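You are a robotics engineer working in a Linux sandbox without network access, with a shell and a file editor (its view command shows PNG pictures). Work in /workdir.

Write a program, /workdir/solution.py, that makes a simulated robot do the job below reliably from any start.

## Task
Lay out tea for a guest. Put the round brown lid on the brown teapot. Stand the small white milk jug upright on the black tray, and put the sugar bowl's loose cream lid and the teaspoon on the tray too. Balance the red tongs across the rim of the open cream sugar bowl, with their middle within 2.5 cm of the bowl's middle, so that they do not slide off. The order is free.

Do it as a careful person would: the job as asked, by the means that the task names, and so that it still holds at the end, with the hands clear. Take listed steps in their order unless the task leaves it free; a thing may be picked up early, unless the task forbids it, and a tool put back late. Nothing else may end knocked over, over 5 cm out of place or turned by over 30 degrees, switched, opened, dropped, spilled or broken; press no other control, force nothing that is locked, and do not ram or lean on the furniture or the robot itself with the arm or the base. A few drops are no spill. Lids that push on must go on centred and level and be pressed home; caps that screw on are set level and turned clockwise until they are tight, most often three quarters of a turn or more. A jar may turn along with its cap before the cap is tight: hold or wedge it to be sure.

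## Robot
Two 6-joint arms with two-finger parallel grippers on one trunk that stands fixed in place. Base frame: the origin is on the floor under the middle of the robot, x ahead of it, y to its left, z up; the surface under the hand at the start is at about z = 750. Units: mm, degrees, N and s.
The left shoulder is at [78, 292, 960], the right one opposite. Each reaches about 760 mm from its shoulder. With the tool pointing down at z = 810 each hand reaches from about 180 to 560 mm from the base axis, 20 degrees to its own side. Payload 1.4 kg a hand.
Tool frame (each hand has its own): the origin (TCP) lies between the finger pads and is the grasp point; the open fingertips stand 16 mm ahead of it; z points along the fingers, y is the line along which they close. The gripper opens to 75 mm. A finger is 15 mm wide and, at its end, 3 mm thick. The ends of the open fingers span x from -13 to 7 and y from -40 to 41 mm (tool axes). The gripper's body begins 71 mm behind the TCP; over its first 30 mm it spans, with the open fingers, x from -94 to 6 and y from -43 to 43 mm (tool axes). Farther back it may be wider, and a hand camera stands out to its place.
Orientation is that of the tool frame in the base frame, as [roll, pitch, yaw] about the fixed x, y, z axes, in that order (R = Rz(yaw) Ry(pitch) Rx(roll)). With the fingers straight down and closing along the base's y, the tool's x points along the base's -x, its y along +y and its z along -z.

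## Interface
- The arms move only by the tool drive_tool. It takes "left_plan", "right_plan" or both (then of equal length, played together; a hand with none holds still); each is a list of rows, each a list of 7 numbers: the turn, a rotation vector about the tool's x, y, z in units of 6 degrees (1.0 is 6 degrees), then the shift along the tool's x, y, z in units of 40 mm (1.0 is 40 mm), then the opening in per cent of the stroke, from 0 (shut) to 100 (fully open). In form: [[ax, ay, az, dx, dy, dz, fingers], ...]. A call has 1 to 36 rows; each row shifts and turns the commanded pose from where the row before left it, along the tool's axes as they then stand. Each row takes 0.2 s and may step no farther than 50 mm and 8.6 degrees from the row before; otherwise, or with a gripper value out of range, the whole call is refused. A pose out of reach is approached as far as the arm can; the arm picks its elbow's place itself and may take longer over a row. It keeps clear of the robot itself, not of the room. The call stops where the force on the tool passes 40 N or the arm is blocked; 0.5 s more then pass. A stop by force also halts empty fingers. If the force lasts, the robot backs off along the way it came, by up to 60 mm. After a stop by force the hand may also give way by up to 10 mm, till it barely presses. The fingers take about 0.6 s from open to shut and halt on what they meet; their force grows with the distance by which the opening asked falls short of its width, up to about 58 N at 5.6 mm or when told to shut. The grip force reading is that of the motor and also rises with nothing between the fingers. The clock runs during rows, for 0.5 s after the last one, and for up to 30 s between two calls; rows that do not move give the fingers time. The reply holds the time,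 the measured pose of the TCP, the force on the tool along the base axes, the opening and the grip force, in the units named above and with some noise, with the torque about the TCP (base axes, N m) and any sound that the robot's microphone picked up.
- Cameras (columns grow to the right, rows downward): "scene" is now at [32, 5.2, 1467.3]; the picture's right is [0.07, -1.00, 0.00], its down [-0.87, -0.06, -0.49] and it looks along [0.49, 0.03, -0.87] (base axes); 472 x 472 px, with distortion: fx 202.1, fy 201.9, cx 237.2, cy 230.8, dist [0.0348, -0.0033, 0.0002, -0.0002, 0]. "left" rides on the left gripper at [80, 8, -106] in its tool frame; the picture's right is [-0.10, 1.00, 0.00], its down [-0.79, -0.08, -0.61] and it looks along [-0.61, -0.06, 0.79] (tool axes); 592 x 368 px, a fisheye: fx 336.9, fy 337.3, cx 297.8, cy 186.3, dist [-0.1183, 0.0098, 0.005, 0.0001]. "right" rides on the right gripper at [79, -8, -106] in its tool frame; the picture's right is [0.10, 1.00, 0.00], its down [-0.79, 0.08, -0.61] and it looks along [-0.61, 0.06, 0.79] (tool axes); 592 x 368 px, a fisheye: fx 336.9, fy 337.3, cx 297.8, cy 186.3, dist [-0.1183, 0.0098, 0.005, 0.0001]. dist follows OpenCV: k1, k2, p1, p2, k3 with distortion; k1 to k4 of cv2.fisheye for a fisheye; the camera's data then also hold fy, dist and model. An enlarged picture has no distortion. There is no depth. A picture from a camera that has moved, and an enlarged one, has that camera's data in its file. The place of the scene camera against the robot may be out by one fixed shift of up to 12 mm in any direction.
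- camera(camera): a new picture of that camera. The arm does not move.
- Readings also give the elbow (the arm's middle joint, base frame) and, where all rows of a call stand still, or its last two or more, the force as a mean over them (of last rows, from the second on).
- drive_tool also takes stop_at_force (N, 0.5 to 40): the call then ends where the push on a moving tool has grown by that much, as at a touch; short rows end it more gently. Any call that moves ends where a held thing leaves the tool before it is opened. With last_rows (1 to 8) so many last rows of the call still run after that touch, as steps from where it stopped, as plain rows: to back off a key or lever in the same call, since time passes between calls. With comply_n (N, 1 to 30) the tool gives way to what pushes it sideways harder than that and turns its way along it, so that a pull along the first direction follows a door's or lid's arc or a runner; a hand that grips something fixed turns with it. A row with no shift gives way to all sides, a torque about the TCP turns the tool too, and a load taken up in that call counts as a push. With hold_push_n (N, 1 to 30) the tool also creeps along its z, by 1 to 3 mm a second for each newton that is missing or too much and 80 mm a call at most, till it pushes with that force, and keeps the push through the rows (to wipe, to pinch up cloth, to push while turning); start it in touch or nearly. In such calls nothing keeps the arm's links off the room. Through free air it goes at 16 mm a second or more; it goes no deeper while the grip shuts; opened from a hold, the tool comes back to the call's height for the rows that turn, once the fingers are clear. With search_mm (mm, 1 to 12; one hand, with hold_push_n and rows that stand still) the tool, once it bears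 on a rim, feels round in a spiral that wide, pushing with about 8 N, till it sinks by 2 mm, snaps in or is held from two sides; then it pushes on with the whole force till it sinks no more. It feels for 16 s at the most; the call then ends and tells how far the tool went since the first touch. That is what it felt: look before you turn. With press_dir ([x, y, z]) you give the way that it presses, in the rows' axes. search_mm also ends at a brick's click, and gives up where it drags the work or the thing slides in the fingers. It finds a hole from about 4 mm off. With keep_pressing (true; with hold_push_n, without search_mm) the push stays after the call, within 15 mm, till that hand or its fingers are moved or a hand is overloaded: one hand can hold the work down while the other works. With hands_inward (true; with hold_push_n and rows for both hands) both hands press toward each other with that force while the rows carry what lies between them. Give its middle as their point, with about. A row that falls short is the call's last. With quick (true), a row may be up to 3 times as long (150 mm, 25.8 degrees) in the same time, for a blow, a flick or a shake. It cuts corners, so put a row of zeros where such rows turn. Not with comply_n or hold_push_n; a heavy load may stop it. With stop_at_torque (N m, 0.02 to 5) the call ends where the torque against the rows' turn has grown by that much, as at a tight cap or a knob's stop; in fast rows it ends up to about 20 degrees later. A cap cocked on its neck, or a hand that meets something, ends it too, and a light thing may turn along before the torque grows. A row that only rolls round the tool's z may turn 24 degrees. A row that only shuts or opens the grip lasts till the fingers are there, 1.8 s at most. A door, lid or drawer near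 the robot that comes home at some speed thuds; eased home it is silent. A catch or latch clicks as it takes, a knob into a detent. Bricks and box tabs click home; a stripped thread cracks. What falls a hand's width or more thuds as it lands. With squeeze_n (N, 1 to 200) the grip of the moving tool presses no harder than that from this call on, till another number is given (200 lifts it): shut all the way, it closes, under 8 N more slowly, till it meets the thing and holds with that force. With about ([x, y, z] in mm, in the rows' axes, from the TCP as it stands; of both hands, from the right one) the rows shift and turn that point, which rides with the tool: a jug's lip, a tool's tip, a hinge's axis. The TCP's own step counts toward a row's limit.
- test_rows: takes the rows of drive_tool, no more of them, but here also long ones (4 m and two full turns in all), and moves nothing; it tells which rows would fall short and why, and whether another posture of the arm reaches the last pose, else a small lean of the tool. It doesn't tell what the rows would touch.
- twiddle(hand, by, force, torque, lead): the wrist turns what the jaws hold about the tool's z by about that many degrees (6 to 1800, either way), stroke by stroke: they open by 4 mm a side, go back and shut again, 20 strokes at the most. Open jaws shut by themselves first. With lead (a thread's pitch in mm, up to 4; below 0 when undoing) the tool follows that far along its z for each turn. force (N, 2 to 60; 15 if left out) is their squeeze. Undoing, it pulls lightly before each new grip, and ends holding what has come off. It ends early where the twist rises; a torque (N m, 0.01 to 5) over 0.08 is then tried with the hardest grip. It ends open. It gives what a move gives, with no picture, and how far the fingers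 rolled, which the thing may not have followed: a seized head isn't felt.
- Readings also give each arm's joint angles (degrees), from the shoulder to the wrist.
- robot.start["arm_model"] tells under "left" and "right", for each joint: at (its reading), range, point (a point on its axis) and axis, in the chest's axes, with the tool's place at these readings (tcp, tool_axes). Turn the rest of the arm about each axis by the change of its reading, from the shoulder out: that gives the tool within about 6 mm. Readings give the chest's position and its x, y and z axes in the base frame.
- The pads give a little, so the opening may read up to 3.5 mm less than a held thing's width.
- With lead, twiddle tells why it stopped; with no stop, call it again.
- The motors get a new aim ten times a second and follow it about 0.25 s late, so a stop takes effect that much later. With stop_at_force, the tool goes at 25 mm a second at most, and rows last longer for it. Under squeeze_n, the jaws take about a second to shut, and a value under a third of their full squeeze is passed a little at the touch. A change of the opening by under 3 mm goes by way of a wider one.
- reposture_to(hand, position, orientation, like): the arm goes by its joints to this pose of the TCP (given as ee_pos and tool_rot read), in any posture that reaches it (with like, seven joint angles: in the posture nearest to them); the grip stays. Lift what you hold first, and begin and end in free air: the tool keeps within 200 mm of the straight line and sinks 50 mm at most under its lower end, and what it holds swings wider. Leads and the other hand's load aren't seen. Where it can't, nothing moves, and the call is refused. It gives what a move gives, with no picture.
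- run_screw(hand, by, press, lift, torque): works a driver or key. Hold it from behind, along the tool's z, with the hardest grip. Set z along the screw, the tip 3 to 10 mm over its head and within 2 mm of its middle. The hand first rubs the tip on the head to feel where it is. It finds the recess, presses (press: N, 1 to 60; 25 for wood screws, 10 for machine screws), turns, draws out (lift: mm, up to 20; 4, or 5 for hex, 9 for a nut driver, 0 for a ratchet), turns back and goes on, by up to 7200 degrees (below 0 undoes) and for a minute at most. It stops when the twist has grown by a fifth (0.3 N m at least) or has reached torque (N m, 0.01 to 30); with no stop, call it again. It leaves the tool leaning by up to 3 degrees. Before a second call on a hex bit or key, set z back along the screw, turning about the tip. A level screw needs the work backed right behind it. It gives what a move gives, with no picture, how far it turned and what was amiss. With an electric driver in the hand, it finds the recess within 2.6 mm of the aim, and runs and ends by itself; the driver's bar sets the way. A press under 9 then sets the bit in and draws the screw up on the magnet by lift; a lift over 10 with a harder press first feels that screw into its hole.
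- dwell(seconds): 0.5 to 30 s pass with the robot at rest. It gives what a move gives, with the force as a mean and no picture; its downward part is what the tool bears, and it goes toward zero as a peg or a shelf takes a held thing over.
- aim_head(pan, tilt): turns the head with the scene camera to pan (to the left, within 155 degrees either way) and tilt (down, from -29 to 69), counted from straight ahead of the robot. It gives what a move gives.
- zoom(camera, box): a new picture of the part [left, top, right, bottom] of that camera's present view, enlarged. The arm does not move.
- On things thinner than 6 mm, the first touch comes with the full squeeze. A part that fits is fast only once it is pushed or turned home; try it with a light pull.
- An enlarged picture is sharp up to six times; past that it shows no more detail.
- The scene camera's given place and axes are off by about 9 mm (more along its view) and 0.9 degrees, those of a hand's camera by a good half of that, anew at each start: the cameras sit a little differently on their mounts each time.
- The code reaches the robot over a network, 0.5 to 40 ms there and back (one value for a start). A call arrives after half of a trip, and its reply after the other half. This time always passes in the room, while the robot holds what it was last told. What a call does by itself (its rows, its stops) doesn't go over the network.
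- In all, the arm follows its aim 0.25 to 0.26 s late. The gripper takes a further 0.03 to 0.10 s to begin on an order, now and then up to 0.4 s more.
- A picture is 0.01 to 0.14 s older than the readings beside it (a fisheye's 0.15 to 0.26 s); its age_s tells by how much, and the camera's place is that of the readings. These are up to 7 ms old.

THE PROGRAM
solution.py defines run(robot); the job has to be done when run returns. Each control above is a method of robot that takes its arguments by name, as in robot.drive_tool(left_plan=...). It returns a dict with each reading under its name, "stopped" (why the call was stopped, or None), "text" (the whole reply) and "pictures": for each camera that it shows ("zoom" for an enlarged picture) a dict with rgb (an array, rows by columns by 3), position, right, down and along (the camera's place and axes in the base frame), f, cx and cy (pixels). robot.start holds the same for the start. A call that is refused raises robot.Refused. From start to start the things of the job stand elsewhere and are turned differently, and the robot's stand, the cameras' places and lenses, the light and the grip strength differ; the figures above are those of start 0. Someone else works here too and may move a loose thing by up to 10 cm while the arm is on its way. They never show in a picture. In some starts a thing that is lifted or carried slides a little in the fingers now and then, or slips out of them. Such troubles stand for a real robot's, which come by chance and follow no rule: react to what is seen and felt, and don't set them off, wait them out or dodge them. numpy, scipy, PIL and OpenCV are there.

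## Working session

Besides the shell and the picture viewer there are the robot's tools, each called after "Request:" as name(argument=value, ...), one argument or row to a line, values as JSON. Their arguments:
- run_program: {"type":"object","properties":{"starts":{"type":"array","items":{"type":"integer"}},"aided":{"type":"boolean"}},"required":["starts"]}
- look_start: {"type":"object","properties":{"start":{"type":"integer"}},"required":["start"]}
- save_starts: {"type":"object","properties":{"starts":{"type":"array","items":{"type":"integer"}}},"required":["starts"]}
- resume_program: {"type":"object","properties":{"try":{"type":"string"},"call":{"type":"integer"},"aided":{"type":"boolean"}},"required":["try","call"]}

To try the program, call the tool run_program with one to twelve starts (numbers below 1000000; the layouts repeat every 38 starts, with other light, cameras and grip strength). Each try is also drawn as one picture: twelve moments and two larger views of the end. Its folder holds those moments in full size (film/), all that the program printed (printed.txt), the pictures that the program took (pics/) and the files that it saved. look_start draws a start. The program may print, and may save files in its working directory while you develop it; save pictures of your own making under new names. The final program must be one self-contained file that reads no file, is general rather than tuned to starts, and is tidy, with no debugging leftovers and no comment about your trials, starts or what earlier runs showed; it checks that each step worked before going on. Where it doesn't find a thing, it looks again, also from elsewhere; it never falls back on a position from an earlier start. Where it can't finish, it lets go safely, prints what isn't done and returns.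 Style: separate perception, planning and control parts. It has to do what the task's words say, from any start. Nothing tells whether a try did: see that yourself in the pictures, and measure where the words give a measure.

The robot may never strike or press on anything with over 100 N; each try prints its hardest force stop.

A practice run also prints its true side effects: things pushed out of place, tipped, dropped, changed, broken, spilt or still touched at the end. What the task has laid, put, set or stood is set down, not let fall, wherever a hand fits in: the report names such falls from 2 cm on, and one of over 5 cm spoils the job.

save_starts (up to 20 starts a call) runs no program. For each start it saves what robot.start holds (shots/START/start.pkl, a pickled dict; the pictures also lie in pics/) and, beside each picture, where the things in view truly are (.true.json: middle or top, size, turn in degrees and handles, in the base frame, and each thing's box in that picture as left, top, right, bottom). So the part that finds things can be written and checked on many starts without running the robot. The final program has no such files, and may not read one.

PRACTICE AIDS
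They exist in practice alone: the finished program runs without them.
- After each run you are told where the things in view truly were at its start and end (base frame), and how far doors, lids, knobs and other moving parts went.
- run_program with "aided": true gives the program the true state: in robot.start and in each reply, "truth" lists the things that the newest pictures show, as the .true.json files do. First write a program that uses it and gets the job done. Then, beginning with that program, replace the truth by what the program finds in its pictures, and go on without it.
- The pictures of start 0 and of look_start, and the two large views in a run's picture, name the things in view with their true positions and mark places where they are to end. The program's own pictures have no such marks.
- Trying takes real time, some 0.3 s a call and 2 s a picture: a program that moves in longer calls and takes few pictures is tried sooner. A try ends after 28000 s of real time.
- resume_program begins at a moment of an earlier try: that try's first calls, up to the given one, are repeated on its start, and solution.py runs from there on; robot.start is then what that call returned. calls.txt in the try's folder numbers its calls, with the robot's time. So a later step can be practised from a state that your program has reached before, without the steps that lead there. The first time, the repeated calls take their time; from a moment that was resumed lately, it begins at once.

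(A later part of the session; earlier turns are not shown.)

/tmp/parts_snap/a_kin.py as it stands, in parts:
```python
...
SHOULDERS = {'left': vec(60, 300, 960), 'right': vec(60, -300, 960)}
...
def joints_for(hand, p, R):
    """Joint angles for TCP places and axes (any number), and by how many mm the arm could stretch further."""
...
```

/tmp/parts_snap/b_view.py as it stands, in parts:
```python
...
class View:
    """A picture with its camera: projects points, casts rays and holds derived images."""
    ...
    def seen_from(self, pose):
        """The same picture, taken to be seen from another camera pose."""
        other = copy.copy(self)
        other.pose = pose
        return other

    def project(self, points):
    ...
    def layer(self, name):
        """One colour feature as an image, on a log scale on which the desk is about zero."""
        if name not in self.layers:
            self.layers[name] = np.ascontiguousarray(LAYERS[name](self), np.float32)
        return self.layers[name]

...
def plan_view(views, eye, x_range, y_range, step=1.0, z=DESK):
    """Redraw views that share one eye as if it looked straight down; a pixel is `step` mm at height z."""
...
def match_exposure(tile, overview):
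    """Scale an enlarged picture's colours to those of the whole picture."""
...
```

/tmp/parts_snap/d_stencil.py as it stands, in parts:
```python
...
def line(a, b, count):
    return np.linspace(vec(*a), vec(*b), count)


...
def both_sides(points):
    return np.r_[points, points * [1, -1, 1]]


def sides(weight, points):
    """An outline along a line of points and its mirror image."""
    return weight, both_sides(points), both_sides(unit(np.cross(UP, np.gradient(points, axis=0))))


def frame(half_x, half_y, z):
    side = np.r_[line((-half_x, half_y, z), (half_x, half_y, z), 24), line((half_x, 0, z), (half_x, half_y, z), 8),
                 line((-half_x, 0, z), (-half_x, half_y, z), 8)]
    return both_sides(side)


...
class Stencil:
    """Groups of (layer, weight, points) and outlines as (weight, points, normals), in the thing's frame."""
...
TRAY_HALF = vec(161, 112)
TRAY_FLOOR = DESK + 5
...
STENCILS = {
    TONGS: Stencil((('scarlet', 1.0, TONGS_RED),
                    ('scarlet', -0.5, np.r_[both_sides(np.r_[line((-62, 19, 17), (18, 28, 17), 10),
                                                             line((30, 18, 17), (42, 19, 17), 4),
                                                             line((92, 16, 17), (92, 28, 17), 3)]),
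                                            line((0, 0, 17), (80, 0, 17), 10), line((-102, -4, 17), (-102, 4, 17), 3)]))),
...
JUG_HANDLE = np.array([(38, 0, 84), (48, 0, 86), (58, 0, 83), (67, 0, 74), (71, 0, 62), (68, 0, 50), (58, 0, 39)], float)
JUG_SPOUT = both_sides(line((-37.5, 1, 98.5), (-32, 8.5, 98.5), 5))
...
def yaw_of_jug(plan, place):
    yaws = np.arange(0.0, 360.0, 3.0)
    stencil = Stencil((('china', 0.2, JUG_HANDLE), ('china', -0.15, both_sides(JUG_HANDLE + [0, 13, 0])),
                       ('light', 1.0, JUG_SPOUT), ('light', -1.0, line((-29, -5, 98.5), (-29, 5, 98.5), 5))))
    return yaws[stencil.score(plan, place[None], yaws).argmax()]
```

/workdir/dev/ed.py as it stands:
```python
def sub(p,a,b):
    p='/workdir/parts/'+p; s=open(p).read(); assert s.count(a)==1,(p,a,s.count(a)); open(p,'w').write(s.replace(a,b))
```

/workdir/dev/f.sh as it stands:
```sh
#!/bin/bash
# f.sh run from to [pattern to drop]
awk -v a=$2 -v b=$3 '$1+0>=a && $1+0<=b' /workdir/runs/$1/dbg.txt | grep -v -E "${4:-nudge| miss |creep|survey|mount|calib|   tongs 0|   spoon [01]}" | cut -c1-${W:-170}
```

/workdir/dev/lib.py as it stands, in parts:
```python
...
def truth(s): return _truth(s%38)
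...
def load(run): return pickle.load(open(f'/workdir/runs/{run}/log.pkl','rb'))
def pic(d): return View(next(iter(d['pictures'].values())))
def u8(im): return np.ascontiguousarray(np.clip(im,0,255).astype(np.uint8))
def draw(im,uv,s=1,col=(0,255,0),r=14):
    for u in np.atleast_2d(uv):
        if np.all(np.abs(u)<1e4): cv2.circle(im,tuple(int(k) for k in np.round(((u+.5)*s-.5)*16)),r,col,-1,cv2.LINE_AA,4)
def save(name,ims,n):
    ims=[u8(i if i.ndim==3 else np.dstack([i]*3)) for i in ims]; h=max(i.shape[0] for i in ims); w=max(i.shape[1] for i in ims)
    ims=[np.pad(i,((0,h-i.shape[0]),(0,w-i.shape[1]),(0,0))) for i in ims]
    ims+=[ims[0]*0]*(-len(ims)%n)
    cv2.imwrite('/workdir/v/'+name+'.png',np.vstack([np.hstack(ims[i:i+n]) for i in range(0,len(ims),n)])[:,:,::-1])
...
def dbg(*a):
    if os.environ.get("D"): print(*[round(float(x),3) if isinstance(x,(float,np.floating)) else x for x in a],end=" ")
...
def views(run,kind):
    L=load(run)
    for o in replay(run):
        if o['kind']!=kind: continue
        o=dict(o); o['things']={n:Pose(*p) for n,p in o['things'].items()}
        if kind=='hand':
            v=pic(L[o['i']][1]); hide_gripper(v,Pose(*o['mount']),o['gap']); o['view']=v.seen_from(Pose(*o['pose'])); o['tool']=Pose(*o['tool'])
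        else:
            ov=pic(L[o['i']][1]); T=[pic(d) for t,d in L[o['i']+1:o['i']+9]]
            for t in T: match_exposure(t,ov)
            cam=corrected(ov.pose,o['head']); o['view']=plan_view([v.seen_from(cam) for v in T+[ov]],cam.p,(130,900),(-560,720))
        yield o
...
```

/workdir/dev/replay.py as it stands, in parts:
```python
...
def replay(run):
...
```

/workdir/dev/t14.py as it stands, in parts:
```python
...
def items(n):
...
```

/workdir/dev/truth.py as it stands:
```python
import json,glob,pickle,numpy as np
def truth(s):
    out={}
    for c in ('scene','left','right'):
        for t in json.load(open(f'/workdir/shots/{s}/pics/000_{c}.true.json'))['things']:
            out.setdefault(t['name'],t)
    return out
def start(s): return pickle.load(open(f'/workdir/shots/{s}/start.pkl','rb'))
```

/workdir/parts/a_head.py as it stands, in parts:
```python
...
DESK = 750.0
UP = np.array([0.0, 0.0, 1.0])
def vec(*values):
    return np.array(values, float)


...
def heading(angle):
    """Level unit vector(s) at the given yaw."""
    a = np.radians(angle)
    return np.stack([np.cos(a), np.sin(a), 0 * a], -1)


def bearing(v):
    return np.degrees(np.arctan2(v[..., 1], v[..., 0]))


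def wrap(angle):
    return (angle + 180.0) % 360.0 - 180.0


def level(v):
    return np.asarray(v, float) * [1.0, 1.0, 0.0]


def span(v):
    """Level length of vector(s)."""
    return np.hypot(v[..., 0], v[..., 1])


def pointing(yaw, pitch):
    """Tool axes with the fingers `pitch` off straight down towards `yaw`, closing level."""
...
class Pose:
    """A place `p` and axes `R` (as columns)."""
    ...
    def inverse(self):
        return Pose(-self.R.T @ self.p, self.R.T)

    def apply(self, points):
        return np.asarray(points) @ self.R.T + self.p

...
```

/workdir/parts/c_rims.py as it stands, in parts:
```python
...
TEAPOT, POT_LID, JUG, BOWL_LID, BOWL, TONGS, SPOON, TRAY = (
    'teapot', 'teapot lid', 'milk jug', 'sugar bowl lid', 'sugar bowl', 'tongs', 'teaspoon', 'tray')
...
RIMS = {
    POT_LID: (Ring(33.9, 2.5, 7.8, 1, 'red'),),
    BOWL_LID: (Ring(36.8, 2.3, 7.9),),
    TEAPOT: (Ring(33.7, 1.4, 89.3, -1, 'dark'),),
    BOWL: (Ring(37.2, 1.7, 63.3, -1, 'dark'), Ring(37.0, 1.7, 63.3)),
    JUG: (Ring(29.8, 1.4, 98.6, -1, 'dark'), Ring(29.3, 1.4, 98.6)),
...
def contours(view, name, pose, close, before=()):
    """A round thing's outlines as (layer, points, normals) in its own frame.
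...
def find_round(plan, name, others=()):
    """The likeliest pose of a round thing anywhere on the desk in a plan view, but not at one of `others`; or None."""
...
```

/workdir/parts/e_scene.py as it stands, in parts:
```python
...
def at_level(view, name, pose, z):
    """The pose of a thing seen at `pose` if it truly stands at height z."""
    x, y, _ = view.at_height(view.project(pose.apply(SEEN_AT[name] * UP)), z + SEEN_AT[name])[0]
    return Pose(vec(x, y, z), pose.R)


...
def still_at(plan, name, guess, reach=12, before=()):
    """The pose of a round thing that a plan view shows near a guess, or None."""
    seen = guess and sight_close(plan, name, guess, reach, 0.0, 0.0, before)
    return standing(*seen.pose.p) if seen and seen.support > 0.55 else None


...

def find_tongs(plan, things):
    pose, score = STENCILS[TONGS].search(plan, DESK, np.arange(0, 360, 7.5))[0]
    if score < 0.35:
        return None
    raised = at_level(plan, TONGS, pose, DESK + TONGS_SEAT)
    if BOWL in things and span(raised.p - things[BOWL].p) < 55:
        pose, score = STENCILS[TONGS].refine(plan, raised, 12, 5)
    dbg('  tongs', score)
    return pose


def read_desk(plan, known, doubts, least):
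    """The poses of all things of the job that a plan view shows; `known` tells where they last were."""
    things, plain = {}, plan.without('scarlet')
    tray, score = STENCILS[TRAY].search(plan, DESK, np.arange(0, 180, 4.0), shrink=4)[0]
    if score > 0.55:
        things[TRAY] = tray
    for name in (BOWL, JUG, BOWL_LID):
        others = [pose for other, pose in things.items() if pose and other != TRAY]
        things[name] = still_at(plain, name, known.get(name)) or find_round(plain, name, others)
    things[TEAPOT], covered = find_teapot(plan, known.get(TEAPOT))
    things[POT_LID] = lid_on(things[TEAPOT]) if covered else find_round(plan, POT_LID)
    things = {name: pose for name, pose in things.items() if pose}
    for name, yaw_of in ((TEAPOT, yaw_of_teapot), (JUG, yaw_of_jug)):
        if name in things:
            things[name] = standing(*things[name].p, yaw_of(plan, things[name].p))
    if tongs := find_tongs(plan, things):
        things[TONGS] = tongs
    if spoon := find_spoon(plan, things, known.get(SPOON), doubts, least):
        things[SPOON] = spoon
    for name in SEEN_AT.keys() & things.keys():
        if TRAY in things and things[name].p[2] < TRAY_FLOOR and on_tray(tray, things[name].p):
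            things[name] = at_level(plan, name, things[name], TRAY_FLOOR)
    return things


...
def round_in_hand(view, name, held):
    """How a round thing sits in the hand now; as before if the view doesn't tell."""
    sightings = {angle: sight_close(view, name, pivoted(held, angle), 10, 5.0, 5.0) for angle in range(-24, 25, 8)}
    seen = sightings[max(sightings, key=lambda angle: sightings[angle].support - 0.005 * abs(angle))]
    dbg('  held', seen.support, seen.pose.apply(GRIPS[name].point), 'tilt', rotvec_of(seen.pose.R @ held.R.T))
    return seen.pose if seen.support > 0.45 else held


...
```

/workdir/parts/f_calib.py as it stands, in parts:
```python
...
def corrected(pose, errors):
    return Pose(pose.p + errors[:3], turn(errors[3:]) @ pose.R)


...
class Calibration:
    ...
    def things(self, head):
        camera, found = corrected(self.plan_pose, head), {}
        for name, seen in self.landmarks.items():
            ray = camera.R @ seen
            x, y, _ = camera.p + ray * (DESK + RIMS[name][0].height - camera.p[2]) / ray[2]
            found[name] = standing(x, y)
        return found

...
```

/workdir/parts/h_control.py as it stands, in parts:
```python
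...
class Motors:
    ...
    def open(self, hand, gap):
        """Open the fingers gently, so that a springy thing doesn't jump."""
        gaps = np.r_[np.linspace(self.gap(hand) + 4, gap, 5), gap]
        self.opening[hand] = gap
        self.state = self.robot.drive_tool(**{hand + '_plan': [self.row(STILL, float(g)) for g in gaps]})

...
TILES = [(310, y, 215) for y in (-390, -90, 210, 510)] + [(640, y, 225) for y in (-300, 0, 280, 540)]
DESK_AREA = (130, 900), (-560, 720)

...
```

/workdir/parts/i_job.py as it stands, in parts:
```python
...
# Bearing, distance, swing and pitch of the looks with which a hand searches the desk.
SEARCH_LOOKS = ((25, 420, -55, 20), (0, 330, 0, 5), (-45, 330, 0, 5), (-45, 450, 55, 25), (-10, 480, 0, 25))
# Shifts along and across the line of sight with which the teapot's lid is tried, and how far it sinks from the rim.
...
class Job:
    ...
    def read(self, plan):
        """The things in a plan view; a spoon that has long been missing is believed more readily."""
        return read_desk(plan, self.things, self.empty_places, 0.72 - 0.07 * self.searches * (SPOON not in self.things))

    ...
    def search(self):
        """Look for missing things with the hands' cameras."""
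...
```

```bash
cd /workdir/dev; for s in 30 32 35 37 55 52; do echo == $s; grep -E 'HIDE|search' ../runs/022_start$s/dbg.txt | cut -c1-190; done; W=150 ./f.sh 022_start32 50 700 | grep -E 'MOVE|SETB|stop|gap|tray|pad at|touch|lid above|carry' | cut -c1-150
```

```text
== 30
40 34.8 HIDE ('milk jug', 'tongs')
43 46.3 search {'milk jug', 'tongs'} ['tray', 'sugar bowl', 'teapot', 'teapot lid']
46 53.4 search {'milk jug', 'tongs'} ['sugar bowl', 'milk jug', 'sugar bowl lid', 'teapot', 'teapot lid']
49 61.8 search {'tongs'} ['tray', 'sugar bowl', 'teapot lid']
52 70.2 search {'tongs'} ['sugar bowl', 'milk jug', 'sugar bowl lid', 'teapot lid']
55 79.0 search {'tongs'} ['sugar bowl lid', 'teapot lid']
59 90.7 search {'tongs'} ['tray']
62 97.9 search {'tongs'} ['tray', 'milk jug', 'teapot lid']
65 106.3 search {'tongs'} ['sugar bowl', 'milk jug', 'teapot lid', 'teaspoon']
68 114.7 search {'tongs'} ['tray', 'milk jug', 'sugar bowl lid', 'teapot lid']
71 123.0 search {'tongs'} ['sugar bowl', 'teapot lid']
== 32
40 35.9 HIDE ('sugar bowl lid', 'sugar bowl')
43 47.3 search {'sugar bowl lid', 'sugar bowl'} ['tray', 'sugar bowl', 'teapot', 'teapot lid']
46 54.4 search {'sugar bowl lid'} ['milk jug', 'sugar bowl lid', 'teapot', 'teapot lid', 'tongs', 'teaspoon']
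== 35
40 33.8 HIDE ('sugar bowl lid', 'sugar bowl')
43 44.5 search {'sugar bowl', 'sugar bowl lid'} ['tray', 'sugar bowl', 'teapot', 'teapot lid']
46 51.6 search {'sugar bowl lid'} ['milk jug', 'teapot lid', 'teaspoon']
49 60.2 search {'sugar bowl lid'} ['tray', 'sugar bowl lid', 'teapot lid', 'teaspoon']
== 37
40 35.1 HIDE ('teapot', 'tray')
43 47.2 search {'teapot', 'tray'} ['tray', 'sugar bowl', 'teapot', 'teapot lid', 'tongs']
== 55
40 34.7 HIDE ('milk jug', 'tongs')
43 45.7 search {'tongs', 'milk jug'} ['tray', 'teapot', 'teapot lid']
46 52.8 search {'tongs', 'milk jug'} ['tray', 'sugar bowl', 'sugar bowl lid', 'teapot lid', 'tongs']
49 61.2 search {'milk jug'} ['sugar bowl', 'sugar bowl lid', 'teapot lid', 'teaspoon']
52 69.4 search {'milk jug'} ['tray', 'sugar bowl', 'sugar bowl lid', 'tongs', 'teaspoon']
55 77.8 search {'milk jug'} ['sugar bowl', 'milk jug', 'sugar bowl lid', 'teapot', 'teapot lid', 'teaspoon']
== 52
40 34.7 HIDE ('teapot', 'tray')
43 46.8 search {'teapot', 'tray'} ['tray', 'sugar bowl', 'sugar bowl lid', 'teapot', 'teapot lid', 'tongs']
66 80.0 pad at [-0.24  0.13 11.55] 749.36
67 81.8 gap 18.8
75 88.0 carry 1.93 [567.96 348.85 834.  ] 96.91
76 92.2       stop: stopped in row 17 (left hand): the held thing left the tool; the commanded pose is now the measured one
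76 92.2 SETBACK the teapot lid is not in the hand (0 mm between the fingers)
92 100.0 SEEN {'tray': [286.0, -274.0, 750.0, 84.0], 'sugar bowl': [252.0, 241.0, 750.0, 0.0], 'milk jug': [518.0, -94.0, 750.0, -174.0], 'sugar bowl 
92 100.0 MOVE teapot lid left 2.47 True 25.0 [453.25 224.44 792.06] [567.9 348.9 834. ]
110 121.2 pad at [ 1.05 -0.44 10.81] 749.74
111 123.2 gap 18.8
120 129.5 carry 2.36 [567.9 348.9 834. ] 91.81
121 132.5       stop: stopped in row 12 (left hand): the held thing left the tool; the commanded pose is now the measured one
121 132.5 SETBACK the teapot lid is not in the hand (0 mm between the fingers)
137 140.4 SEEN {'tray': [285.0, -277.0, 750.0, 84.0], 'sugar bowl': [252.0, 241.0, 750.0, 0.0], 'milk jug': [518.0, -94.0, 750.0, -174.0], 'sugar bowl
137 140.4 MOVE sugar bowl lid left 2.28 True 25.0 [481.1   16.87 789.06] [ 275.57 -195.22  755.  ]
144 156.1 SETBACK the sugar bowl lid is not where it was
161 167.7 SEEN {'tray': [285.0, -274.0, 750.0, 84.0], 'sugar bowl': [252.0, 241.0, 750.0, 0.0], 'milk jug': [518.0, -94.0, 750.0, -174.0], 'sugar bowl
161 167.7 MOVE sugar bowl lid left 2.59 True 30.0 [563.97  28.88 788.66] [ 275.79 -192.78  755.  ]
178 189.8 pad at [-0.5  -0.26 10.34] 750.07
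179 191.5 gap 18.8
188 197.9 carry 2.63 [ 275.79 -192.78  755.  ] 17.01
191 205.0   tray 2 2
191 205.0   tray 7 7
191 205.0   tray 0 0
191 205.0   tray 8 8
205 215.8   touch 7.22
223 228.9 SEEN {'tray': [285.0, -277.0, 750.0, 84.0], 'sugar bowl': [252.0, 241.0, 750.0, 0.0], 'milk jug': [518.0, -94.0, 750.0, -174.0], 'sugar bowl
223 228.9 MOVE teaspoon right 2.99 True 20.0 [367.5  -15.77 767.4 ] [ 303.01 -278.99  755.  ]
245 256.5 pad at [-0.14 -1.45 12.45] 749.8
246 258.7 gap 5.3
254 264.3 carry 2.66 [ 303.01 -278.99  755.  ] 14.05
257 271.0   tray 0 0
257 271.0   tray 6 1
257 271.0 SETBACK the tray is not where it was
260 273.3 carry 2.35 [371.56  -9.56 750.  ] 10.35
275 288.9   touch -1.26
293 301.3 SEEN {'tray': [285.0, -275.0, 750.0, 84.0], 'sugar bowl': [252.0, 241.0, 750.0, 0.0], 'milk jug': [518.0, -94.0, 750.0, -174.0], 'sugar bowl
293 301.3 MOVE teaspoon right 3.23 True 15.0 [365.32 -15.73 767.66] [ 321.14 -278.65  755.  ]
315 329.1 pad at [ 4.19 -0.4  15.34] 749.92
316 331.4 gap 5.0
324 337.0 carry 3.25 [ 303.23 -276.77  755.  ] 35.03
327 343.7   tray 0 0
327 343.7   tray 5 0
339 352.8   touch -3.62
356 365.6 SEEN {'tray': [286.0, -275.0, 750.0, 85.0], 'sugar bowl': [252.0, 241.0, 750.0, 0.0], 'milk jug': [518.0, -94.0, 750.0, -174.0], 'sugar bowl
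356 365.6 MOVE milk jug right 3.96 True 20.0 [515.27 -95.42 837.4 ] [ 312.47 -378.27  755.  ]
372 386.8 pad at [ 0.62  0.25 11.55] 748.7
373 388.2 gap 61.3
384 396.5 carry 3.88 [ 312.47 -378.27  755.  ] 19.67
387 403.6   tray 0 0
387 403.6   tray 0 0
387 403.6   tray 3 3
387 403.6   tray 2 1
399 413.0   touch 9.01
416 422.6 SEEN {'tray': [285.0, -277.0, 750.0, 84.0], 'sugar bowl': [252.0, 241.0, 750.0, 0.0], 'milk jug': [319.0, -387.0, 755.0, -66.0], 'sugar bowl
416 422.6 MOVE tongs left 3.26 True 5.0 [327.54 417.13 773.96] [254.25 244.98 809.  ]
433 443.8 pad at [ 0.58 -0.22 11.99] 750.0
434 446.3 gap 13.4
444 453.7 carry 2.74 [254.25 244.98 809.  ] 59.08
457 469.0   touch -4.84
474 481.6 SEEN {'tray': [285.0, -277.0, 750.0, 84.0], 'sugar bowl': [249.0, 239.0, 755.0, 0.0], 'milk jug': [318.0, -386.0, 755.0, 180.0], 'sugar bowl
474 481.6 MOVE teapot lid left 2.54 True 25.0 [401.32 262.61 792.06] [567.91 348.89 834.  ]
492 503.4 pad at [-0.69 -0.09 10.6 ] 749.73
493 505.1 gap 18.8
499 510.6       stop: stopped in row 1 (left hand): the held thing left the tool; the commanded pose is now the measured one
499 510.6 SETBACK the teapot lid is not in the hand (0 mm between the fingers)
514 519.4 SEEN {'tray': [242.0, -224.0, 750.0, 174.0], 'sugar bowl': [250.0, 239.0, 755.0, 0.0], 'milk jug': [319.0, -386.0, 755.0, -66.0], 'sugar bow
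514 519.4 MOVE milk jug right 8.1 True 10.0 [ 317.86 -385.01  842.85] [ 218.05 -257.28  755.  ]
531 541.8 pad at [ 0.3  -0.65 10.15] 755.52
532 543.1 gap 61.9
540 548.7 carry 5.51 [ 218.05 -257.28  755.  ] 0.18
541 554.4       stop: ut of reach, approached as far as the arm can: row 23 (row 23: the arm would meet the robot's body; short by 5.0 mm and 2.0 degr
541 554.4 SETBACK the right arm was stopped
544 556.7 carry 11.72 [ 318.76 -386.49  755.  ] 0.0
558 572.5   touch 1.45
575 582.5 SEEN {'tray': [286.0, -274.0, 750.0, 84.0], 'sugar bowl': [250.0, 239.0, 755.0, 0.0], 'milk jug': [318.0, -386.0, 755.0, -144.0], 'sugar bow
575 582.5 MOVE teapot lid left 2.87 True 25.0 [398.86 268.27 792.06] [567.93 348.87 834.  ]
593 607.7 pad at [ 0.74 -0.23 11.54] 749.53
594 609.6 gap 18.8
602 615.1 carry 2.23 [567.93 348.87 834.  ] 89.84
620 633.5   lid above -5.18
643 648.3 SEEN {'tray': [286.0, -274.0, 750.0, 84.0], 'sugar bowl': [250.0, 239.0, 755.0, 0.0], 'milk jug': [318.0, -386.0, 755.0, -144.0], 'sugar bow
```

```bash
cd /workdir/dev; W=150 ./f.sh 022_start35 50 700 'survey' | grep -B24 -A1 'in its place'; grep 'TRUE teapot \[' ../runs/022_start35/dbg.txt;  grep -B6 -A1 'teapot is not' ../runs/022_start35/dbg.txt | cut -c1-150
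```

```text
355 362.8     nudge [ 11.03  -1.38 -49.05] [-8.27  3.51 -8.32] 4.0 [3.6, 0.6, -1.7]
356        TRUE milk jug [ 343. -362.  826.   11.] 163.0 
356 363.9     nudge [  5.33   0.22 -46.65] [-10.29   2.87  -6.72] 4.0 [-3.3, 0.7, -1.4]
357        TRUE milk jug [ 345. -362.  821.   11.] 163.0 
357 364.6     nudge [  2.33  -0.58 -41.85] [-11.02   3.52  -7.52] 4.0 [-2.9, -0.5, -0.2]
358        TRUE milk jug [ 348. -364.  819.   12.] 162.0 
358 365.3     nudge [  0.03   1.02 -39.25] [-10.35   2.33  -6.12] 4.0 [-2.5, 0.2, -0.6]
359        TRUE milk jug [ 352. -364.  816.   12.] 162.0 
359 366.1     nudge [ -3.37   0.92 -37.25] [-6.97  1.71 -4.12] 4.0 [1.8, -1.0, -1.1]
360        TRUE milk jug [ 348. -364.  812.   12.] 162.0 
360 366.8     nudge [ -0.67   1.12 -32.95] [-7.32  0.87 -4.42] 4.0 [0.4, -0.4, 1.2]
361        TRUE milk jug [ 348. -364.  809.   12.] 162.0 
361 367.5     nudge [ -0.57   1.12 -29.75] [-6.95  0.08 -3.62] 4.0 [0.0, -0.6, -0.2]
362        TRUE milk jug [ 349. -364.  806.   11.] 162.0 
362 368.2     nudge [ -0.87   0.62 -26.15] [-6.25 -0.2  -3.22] 4.0 [0.6, -0.7, 0.2]
363        TRUE milk jug [ 350. -365.  806.    9.] 162.0 
363 368.9     nudge [ -2.77   1.92 -25.35] [-3.74 -1.93 -0.02] 4.0 [0.2, 0.0, 1.7]
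364        TRUE milk jug [ 352. -366.  806.    7.] 162.0 
364 369.7     nudge [ -4.67   2.52 -24.55] [ 0.1  -3.88  3.18] 4.0 [-1.3, -1.4, 4.7]
365        TRUE milk jug [ 354. -368.  805.    3.] 161.0 
365 370.5     nudge [ -8.07   4.82 -23.15] [ 3.5  -6.18  5.78] 4.0 [-1.9, -1.4, 4.2]
366        TRUE milk jug [ 356. -369.  805.    1.] 161.0 
366 371.2     nudge [-10.27   6.32 -22.35] [ 5.7  -7.68  8.98] 4.0 [-0.4, -0.9, 5.2]
367 371.9   touch 21.22
367 371.9 SETBACK something is in its place
367 371.9     nudge [-0.07  0.01 12.15] [ 7.   -7.98 12.28] -7.0 [-1.5, -0.6, 8.1]
--
370 374.1     nudge [ 8.23 -3.99 10.65] [-5.76 -2.1  -7.22] -7.0 [0.6, -1.4, -4.5]
371        TRUE milk jug [ 348. -363.  808.    1.] 161.0 
371 374.9     nudge [ 7.33 -4.39  7.15] [-10.62   1.09 -10.72] -5.72 [4.6, -1.3, -4.5]
372        TRUE milk jug [ 352. -364.  811.    1.] 161.0 
372 375.6     nudge [ 4.23 -2.39  3.75] [-12.65   2.17 -13.04] -3.0 [1.3, 0.8, -5.3]
373        TRUE milk jug [ 355. -366.  814.    1.] 161.0 
374 377.1 carry 2.58 [538.5   13.43 750.  ] 6.11
375        TRUE milk jug [518. -11. 810.   3.] -130.0 
377 383.7   held 0.36 [-8.55  2.11 -1.28] tilt [-0.51  1.15  0.36]
377 383.7     nudge [  6.1    7.88 -33.02] [-5.93 -7.76 -8.92] 4.0 [-2.1, -1.2, -2.1]
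378        TRUE milk jug [522.  -8. 805.   2.] -130.0 
378 384.8     nudge [  2.4    3.88 -28.92] [-6.5  -9.28 -9.02] 4.0 [2.7, 2.1, -1.5]
379        TRUE milk jug [524.  -5. 803.   2.] -130.0 
379 385.5     nudge [  0.5    1.28 -26.62] [-6.28 -9.39 -7.32] 4.0 [-3.6, -2.7, -1.9]
380        TRUE milk jug [527.  -3. 801.   1.] -130.0 
380 386.3     nudge [ -1.7   -0.72 -24.22] [-4.43 -8.29 -5.72] 4.0 [-0.9, -1.5, 0.1]
381 387.0     nudge [ -3.1   -1.82 -23.92] [-1.85 -6.68 -2.02] 4.0 [2.8, 0.2, 1.2]
382        TRUE milk jug [529.   0. 800.   0.] -130.0 
382 387.7     nudge [ -3.4   -2.72 -23.42] [ 0.62 -4.51  1.48] 4.0 [3.2, 0.8, 1.8]
383 388.4     nudge [ -4.3   -3.52 -23.22] [ 1.52 -3.71  5.28] 4.0 [3.5, 1.6, 2.7]
384        TRUE milk jug [531.   1. 800.   0.] -130.0 
384 389.2     nudge [ -5.1   -4.12 -23.12] [ 2.32 -3.11  9.18] 4.0 [2.1, 1.8, 3.0]
385        TRUE milk jug [533.   3. 800.   0.] -130.0 
385 389.9   touch 22.64
385 389.9 SETBACK 2 something is in its place
385 389.9     nudge [  0.14   0.09 -23.19] [ 4.52 -1.61 12.98] 4.0 [4.7, 3.5, 5.6]
52        TRUE teapot [418. 397. 797.   0.] -80.0 
83        TRUE teapot lid [515. 396. 880.   0.] -168.0 [ 96.47   1.75 880.  ]
83 101.9     nudge [ 0.58  0.85 -5.84] [-0.93 -3.37  2.15] 4.67 [-0.8, -1.7, 1.9]
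84        TRUE teapot lid [516. 399. 875.   0.] -167.0 [ 97.47   4.75 875.  ]
85        TRUE teapot lid [516. 399. 874.   0.] -167.0 [ 97.47   4.75 874.  ]
86 103.7   held 0.9 [-0.59 -0.33 11.02] tilt [-0.07 -0.04  0.04]
86 103.7   locate teapot 0.01 [11.52 -1.98 -6.85] [ 0. -0.]
86 103.7 SETBACK the teapot is not where it was
86 103.7     nudge [-0.04 -0.01 12.04] [-0.94 -1.97  0.32] -7.0 [-2.3, -0.6, 0.7]
```

```bash
cd /workdir/dev; cat > t49.py <<'E'
from lib import *
import re,ast
for run in sys.argv[1:]:
    ls=open(f'../runs/{run}/dbg.txt').read().split('\n'); T=truth(int(run.split('start')[1]))
    for a,b in zip(ls,ls[1:]):
        if ' SEEN ' in a and ' search ' in b:
            d=ast.literal_eval(a[a.index('{'):]); out=[]
            for n,v in d.items():
                t=T.get(n) or T.get('tea tray'); e=np.hypot(*(vec(*v[:2])-t['centre'][:2]))
                if e>32: out.append((n,v))
            if out: print(run,a.split()[0],out)
for hand in ('left',):
  for angle,radius,swing,pitch in ((25, 420, -55, 20), (10, 340, 0, -15), (-45, 340, 0, -15), (10, 360, 0, -20), (-45, 450, 55, 25), (-10, 480, 0, 25)):
    p=level(SHOULDERS[hand]) + radius * heading(angle) + 950 * UP; print(joints_for(hand,p,pointing(angle+swing,pitch)))
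E
python3 t49.py $(ls ../runs | grep ^022); cat > pv.py <<'E'
from lib import *
ims=[]
for spec in sys.argv[1:]:
    run,idx=spec.split(':'); want=list(map(int,idx.split(',')))
    for o in views(run,'plan'):
        if not any(o['i']<=w<=o['i']+9 for w in want): continue
        v=o['view']; im=u8((v.rgb/255)**.7*255)
        for p,s in STENCILS[TRAY].search(v, DESK, np.arange(0, 180, 4.0), shrink=4):
            print(o['i'],p.p,bearing(p.R[:,0]),s); draw(im,v.project(p.apply(frame(*TRAY_HALF,14))),r=14,col=(0,255,0) if s>.55 else (255,0,0))
        ims.append(im[250:,450:])
save('a',ims,2)
E
python3 pv.py 022_start32:474,514
```

```text
466 [ 285.33 -277.11  750.  ] 84.0 0.7067062104342768
466 [ 242.   -223.78  750.  ] 173.5 0.7036995534462671
466 [ 276.67 -277.11  750.  ] 83.12500000000001 0.5857212289782276
506 [ 242.   -223.78  750.  ] 173.5 0.7048689320340158
506 [ 286.   -277.78  750.  ] 84.0 0.7027900442923419
506 [ 276.67 -275.33  750.  ] 83.75 0.587685156085102Traceback (most recent call last):
  File "/workdir/dev/t49.py", line 9, in <module>
    t=T.get(n) or T.get('tea tray'); e=np.hypot(*(vec(*v[:2])-t['centre'][:2]))
                                                              ~^^^^^^^^^^
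KeyError: 'centre'
```

View /workdir/v/a.png

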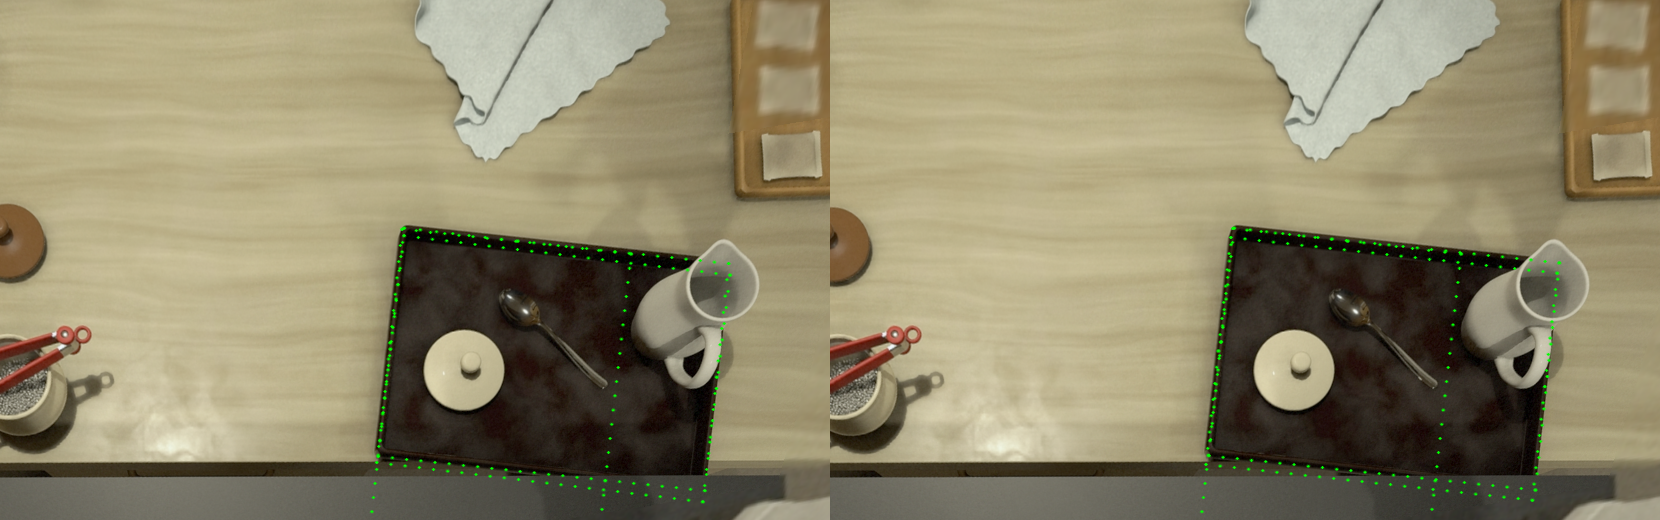

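```bash
cd /workdir/dev; python3 - <<'E'
from ed import sub
sub('h_control.py',"DESK_AREA = (130, 900), (-560, 720)","DESK_AREA = (178, 900), (-560, 720)")
sub('e_scene.py',"""    tray, score = STENCILS[TRAY].search(plan, DESK, np.arange(0, 180, 4.0), shrink=4)[0]
    if score > 0.55:
        things[TRAY] = tray
""","""    if tray := find_tray(plan, known.get(TRAY)):
        things[TRAY] = tray
""")
sub('e_scene.py',"""def find_tongs(""",'''def find_tray(plan, known):
    """The likeliest tray, or None; the place where it last was speaks for it."""
    found = [(score + 0.15 * bool(known and span(pose.p - known.p) < 25), pose)
             for pose, score in STENCILS[TRAY].search(plan, DESK, np.arange(0, 180, 4.0), shrink=4)]
    score, pose = max(found, key=lambda item: item[0])
    return pose if score > 0.55 else None


def find_tongs(''')
sub('e_scene.py',"if TRAY in things and things[name].p[2] < TRAY_FLOOR and on_tray","if tray and things[name].p[2] < TRAY_FLOOR and on_tray")
sub('i_job.py',"(0, 330, 0, 5), (-45, 330, 0, 5)","(10, 350, 0, -15), (-45, 350, 0, -15)")
E
sed -i 's/cam.p,(130,900),(-560,720))/cam.p,*DESK_AREA)/' lib.py; sed -i "s/t=T.get(n) or T.get('tea tray')/t=T.get(n) or T.get('leather tray')/" t49.py; python3 t49.py $(ls ../runs | grep ^022)
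cat > t50.py <<'E'
from lib import *
# cache jug crops of plan views with true yaw
D=[]
for run in sys.argv[1:]:
    P=list(views(run,'plan')) if 0 else None
    L=load(run); O=[o for o in replay(run) if o['kind']=='plan']
    for o in (O[1],O[-1]):
        ov=pic(L[o['i']][1]); T=[pic(d) for t,d in L[o['i']+1:o['i']+9]]
        for t in T: match_exposure(t,ov)
        cam=corrected(ov.pose,o['head']); v=plan_view([v.seen_from(cam) for v in T+[ov]],cam.p,*DESK_AREA)
        tr={t['name']:t for t in o['truth']}
        D.append(dict(run=run,i=o['i'],rgb=u8(v.rgb),valid=v.valid,eye=cam.p,focal=v.focal,centre=v.centre,truth=tr,things=o['things']))
old=pickle.load(open('/tmp/plans.pkl','rb')) if os.path.exists('/tmp/plans.pkl') else []
pickle.dump([d for d in old if d['run'] not in sys.argv[1:]]+D,open('/tmp/plans.pkl','wb')); print(len(D))
E
cat >> lib.py <<'E'
def plans():
    for d in pickle.load(open('/tmp/plans.pkl','rb')):
        v=View(dict(rgb=d['rgb'],position=d['eye'],right=[0,-1,0],down=[-1,0,0],along=[0,0,-1],f=d['focal'][0],cx=d['centre'][0],cy=d['centre'][1])); v.valid=d['valid']
        yield dict(d,view=v,things={n:Pose(*p) for n,p in d['things'].items()})
E
time python3 t50.py $(ls ../runs | grep -E '^(018|02)')
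```

```text
022_start30 43 [('tray', [359.0, -287.0, 750.0, 93.0])]
022_start30 55 [('teapot lid', [744.0, 51.0, 750.0, 0.0])]
022_start30 65 [('sugar bowl', [541.0, -97.0, 750.0, 0.0])]
022_start30 71 [('sugar bowl', [506.0, -85.0, 750.0, 0.0])]
022_start52 43 [('tray', [422.0, -187.0, 750.0, 90.0]), ('sugar bowl lid', [355.0, -381.0, 750.0, 0.0])]
(array([ 26.77,  28.16,  75.35,  65.22, -16.62, -55.12]), np.float64(72.7379084049739))
(array([10.  , 40.86, 60.4 , 93.75, -0.  , -0.  ]), np.float64(42.14041745276245))
(array([-45.  ,  40.86,  60.4 ,  93.75,   0.  ,  -0.  ]), np.float64(42.14041745276239))
(array([ 10.  ,  54.95,  37.57, 107.48,  -0.  ,  -0.  ]), np.float64(11.098432762959703))
(array([-48.3 ,  32.95,  68.61,  64.67,  21.07,  55.72]), np.float64(57.98508739875598))
(array([-10.  ,  33.62,  68.66,  52.72,   0.  ,  -0.  ]), np.float64(58.081635392581745))
72
real	1m16.580s
user	1m11.073s
sys	0m5.882s
```

```bash
cd /workdir/dev; cat > t51.py <<'E'
from lib import *
for r,pi,z in ((300,-5,950),(280,0,970),(270,-5,950),(240,0,980)):
    print(r,pi,z,joints_for('left',level(SHOULDERS['left'])+r*heading(10)+z*UP,pointing(10,pi)))
ims=[];E=[]
for o in plans():
    v=o['view']; t0=time.time(); th=read_desk(v,o['things'],[],.72); T=o['truth']
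    sc=sorted([s for p,s in STENCILS[TRAY].search(v, DESK, np.arange(0, 180, 4.0), shrink=4) if span(p.p-th[TRAY].p)>25]+[0])[-1]
    ts=STENCILS[TRAY].score(v,th[TRAY].p[None],[bearing(th[TRAY].R[:,0])])[0,0]
    e=wrap(bearing(th[JUG].R[:,0])-T[JUG]['yaw']); on=T[JUG]['centre'][2]>803
    E.append((on,e,ts,sc,len(th)))
    if abs(e)>15:
        im=u8((v.rgb/255)**.7*255); draw(im,v.project(th[JUG].apply(np.r_[JUG_HANDLE,JUG_SPOUT])),r=12); c=v.project(th[JUG].apply(60*UP)).astype(int)
        im=np.pad(im,((100,100),(100,100),(0,0))); ims.append(cv2.resize(im[c[1]:c[1]+200,c[0]:c[0]+200],None,fx=1.5,fy=1.5)); print(o['run'],on,e)
E=np.array(E); print(np.percentile(E[:,2],[0,10,50]),np.percentile(E[:,2]-E[:,3],[0,10,50]),E[:,4].min())
save('a',ims,6)
E
time python3 t51.py
```

```text
300 -5 950 (array([10.  , 20.73, 87.89, 76.38, -0.  ,  0.  ]), np.float64(104.24034534864234))
280 0 970 (array([10.  , 11.34, 94.36, 74.3 ,  0.  ,  0.  ]), np.float64(122.4556459732915))
270 -5 950 (array([10.  , 14.12, 96.59, 74.3 , -0.  ,  0.  ]), np.float64(128.99699076219656))
240 0 980 (array([ 10.  ,   2.56, 101.98,  75.46,   0.  ,   0.  ]), np.float64(145.4946482170143))
018_start28 True 129.0
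020_start36 True 118.0
[0.67 0.8  0.9 ] [0.02 0.11 0.32] 6.0
real	6m25.492s
user	6m17.154s
sys	0m5.853s
```

View /workdir/v/a.png

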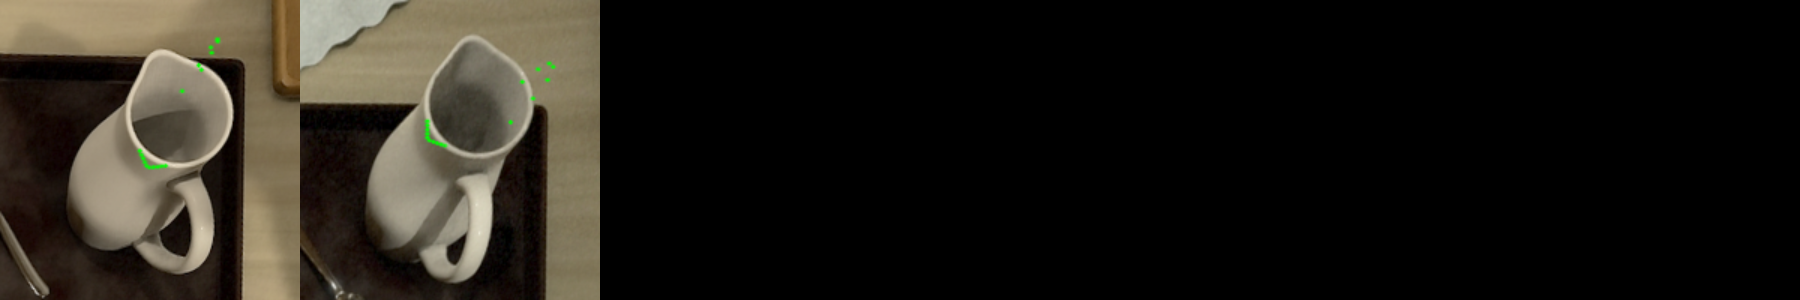

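```bash
cd /workdir/dev; python3 - <<'E'
from ed import sub
sub('i_job.py',"(10, 350, 0, -15), (-45, 350, 0, -15)","(10, 270, 0, -5), (-45, 270, 0, -5)")
E
cat > t52.py <<'E'
from lib import *
D=[]
for o in plans():
    v=o['view']; g=o['things'].get(JUG); T=o['truth']
    p=g and still_at(v,JUG,g) or find_round(v,JUG)
    if not p: print('no jug',o['run']); continue
    if T[JUG]['centre'][2]>803 and p.p[2]<754: p=at_level(v,JUG,p,755)
    v.layer('bold edges'); v.layer('china'); v.layer('edges'); v.layers={k:a for k,a in v.layers.items() if k in('bold edges','china','light')}; v.rgb=None
    D.append((v,p.p,T[JUG]['yaw'],o['run']))
yaws=np.arange(0,360,3.)
def ev(label,st):
    M=[]
    for v,p,y,run in D:
        s=st.score(v,p[None],yaws)[:,0]; near=np.abs(wrap(yaws-y))<20; M.append(s[near].max()-s[~near].max())
    print(label,np.sort(M)[:5],np.median(M))
G=(('china', 0.2, JUG_HANDLE), ('china', -0.15, both_sides(JUG_HANDLE + [0, 13, 0])),('light', 1.0, JUG_SPOUT), ('light', -1.0, line((-29, -5, 98.5), (-29, 5, 98.5), 5)))
ev('old',Stencil(G))
for w in (.3,.6):
  for a,b in (((-39,3,99),(-28,16,99)),((-37,2,99),(-27,14,99)),((-36,2,99),(-29,10,99))):
    ev((w,a,b),Stencil(G,(sides(w,line(a,b,7)),)))
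    ev('  neg',Stencil(G,(sides(w,line(a,b,7)),sides(-w,line((-29.5,1,99),(-29,6,99),3)))))
E
time python3 t52.py
```

```text
old [-0.4  -0.05  0.02  0.24  0.26] 0.7081662834821536
(0.3, (-39, 3, 99), (-28, 16, 99)) [-0.34 -0.02  0.08  0.26  0.4 ] 0.8800107650659521
  neg [-0.09  0.25  0.35  0.39  0.5 ] 1.0325332521203796
(0.3, (-37, 2, 99), (-27, 14, 99)) [-0.3  -0.02  0.1   0.36  0.37] 0.8887711654102041
  neg [-0.05  0.25  0.38  0.46  0.5 ] 1.0439781730609086
(0.3, (-36, 2, 99), (-29, 10, 99)) [-0.31 -0.    0.1   0.31  0.42] 0.8891560680188586
  neg [-0.06  0.27  0.37  0.41  0.52] 1.039641561893475
(0.6, (-39, 3, 99), (-28, 16, 99)) [-0.27  0.01  0.15  0.28  0.54] 1.0281490418812198
  neg [0.22 0.55 0.55 0.69 0.74] 1.352862508449133
(0.6, (-37, 2, 99), (-27, 14, 99)) [-0.21  0.01  0.17  0.49  0.51] 1.048826789665326
  neg [0.29 0.55 0.7  0.73 0.78] 1.3620201679186263
(0.6, (-36, 2, 99), (-29, 10, 99)) [-0.21  0.05  0.18  0.4   0.54] 1.0816132158167202
  neg [0.28 0.59 0.61 0.72 0.74] 1.3853745601719112
real	1m11.503s
user	1m8.596s
sys	0m2.240s
```

```bash
cd /workdir/dev; python3 - <<'E'
from ed import sub
sub('d_stencil.py',"""                       ('light', 1.0, JUG_SPOUT), ('light', -1.0, line((-29, -5, 98.5), (-29, 5, 98.5), 5))))
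""","""                       ('light', 1.0, JUG_SPOUT), ('light', -1.0, line((-29, -5, 98.5), (-29, 5, 98.5), 5))),
                      (sides(0.6, line((-37, 2, 99), (-27, 14, 99), 7)), sides(-0.6, line((-29.5, 1, 99), (-29, 6, 99), 3))))
""")
E
W=150 ./f.sh 022_start35 315 356 | grep -v tray; cat > t53.py <<'E'
from lib import *
ims=[]
for spec in sys.argv[1:]:
    run,idx=spec.split(':'); a,b=map(int,idx.split('-'))
    for o in views(run,'hand'):
        if not a<=o['i']<=b or not o['load'] in RIMS: continue
        v=o['view'].seen_from(o['tool'].inverse()@o['view'].pose); n=o['load']; h=Pose(*o['held'])
        p=round_in_hand(v,n,h); print(o['i'])
        im=u8((v.rgb/255)**.7*255); draw(im,v.project(p.apply(contours(v,n,p,True)[0][1]))[::2],r=12); cv2.putText(im,str(o['i']),(80,20),0,.6,(0,255,255)); ims.append(im[:330,70:520])
save('a',ims,4)
E
D=1 python3 t53.py 022_start35:330-380
```

```text
324 324.1 MOVE milk jug right 4.19 True 30.0 [535.51   9.43 836.66] [ 358.86 -371.09  755.  ]
327 336.9   locate milk jug 0.78 [-2.93  1.43 -2.02] [-0.01 -0.01]
334 341.7   locate milk jug 0.75 [-0.01 -1.    0.54] [-0.01 -0.01]
342 347.6 pad at [-0.68  0.09  8.84] 748.51
343 348.9 gap 62.2
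346        TRUE milk jug [523. -14. 802.   3.] -109.0 
347        TRUE milk jug [529. -10. 810.   4.] -109.0 
348        TRUE milk jug [532.  -8. 816.   5.] -109.0 
349        TRUE milk jug [534.  -7. 819.   5.] -109.0 
350        TRUE milk jug [531.  -8. 821.   5.] -109.0 
352 355.6   held 0.58 [-10.23  -1.97   1.17] tilt [ 0.03  7.86 -0.02]
352 355.6 carry 3.56 [ 358.86 -371.09  755.  ] 9.72
353        TRUE milk jug [ 336. -360.  828.   11.] 164.0 
355 362.8   held 0.47 [-16.89  -5.43  -9.52] tilt [-0.64 -1.57  0.49]
356        TRUE milk jug [ 343. -362.  826.   11.] 163.0 
  held 0.583 [-10.23  -1.97   1.17] tilt [ 0.03  7.86 -0.02] 352
  held 0.47 [-16.89  -5.43  -9.52] tilt [-0.64 -1.57  0.49] 355
  held 0.363 [-8.55  2.11 -1.28] tilt [-0.51  1.15  0.36] 377
```

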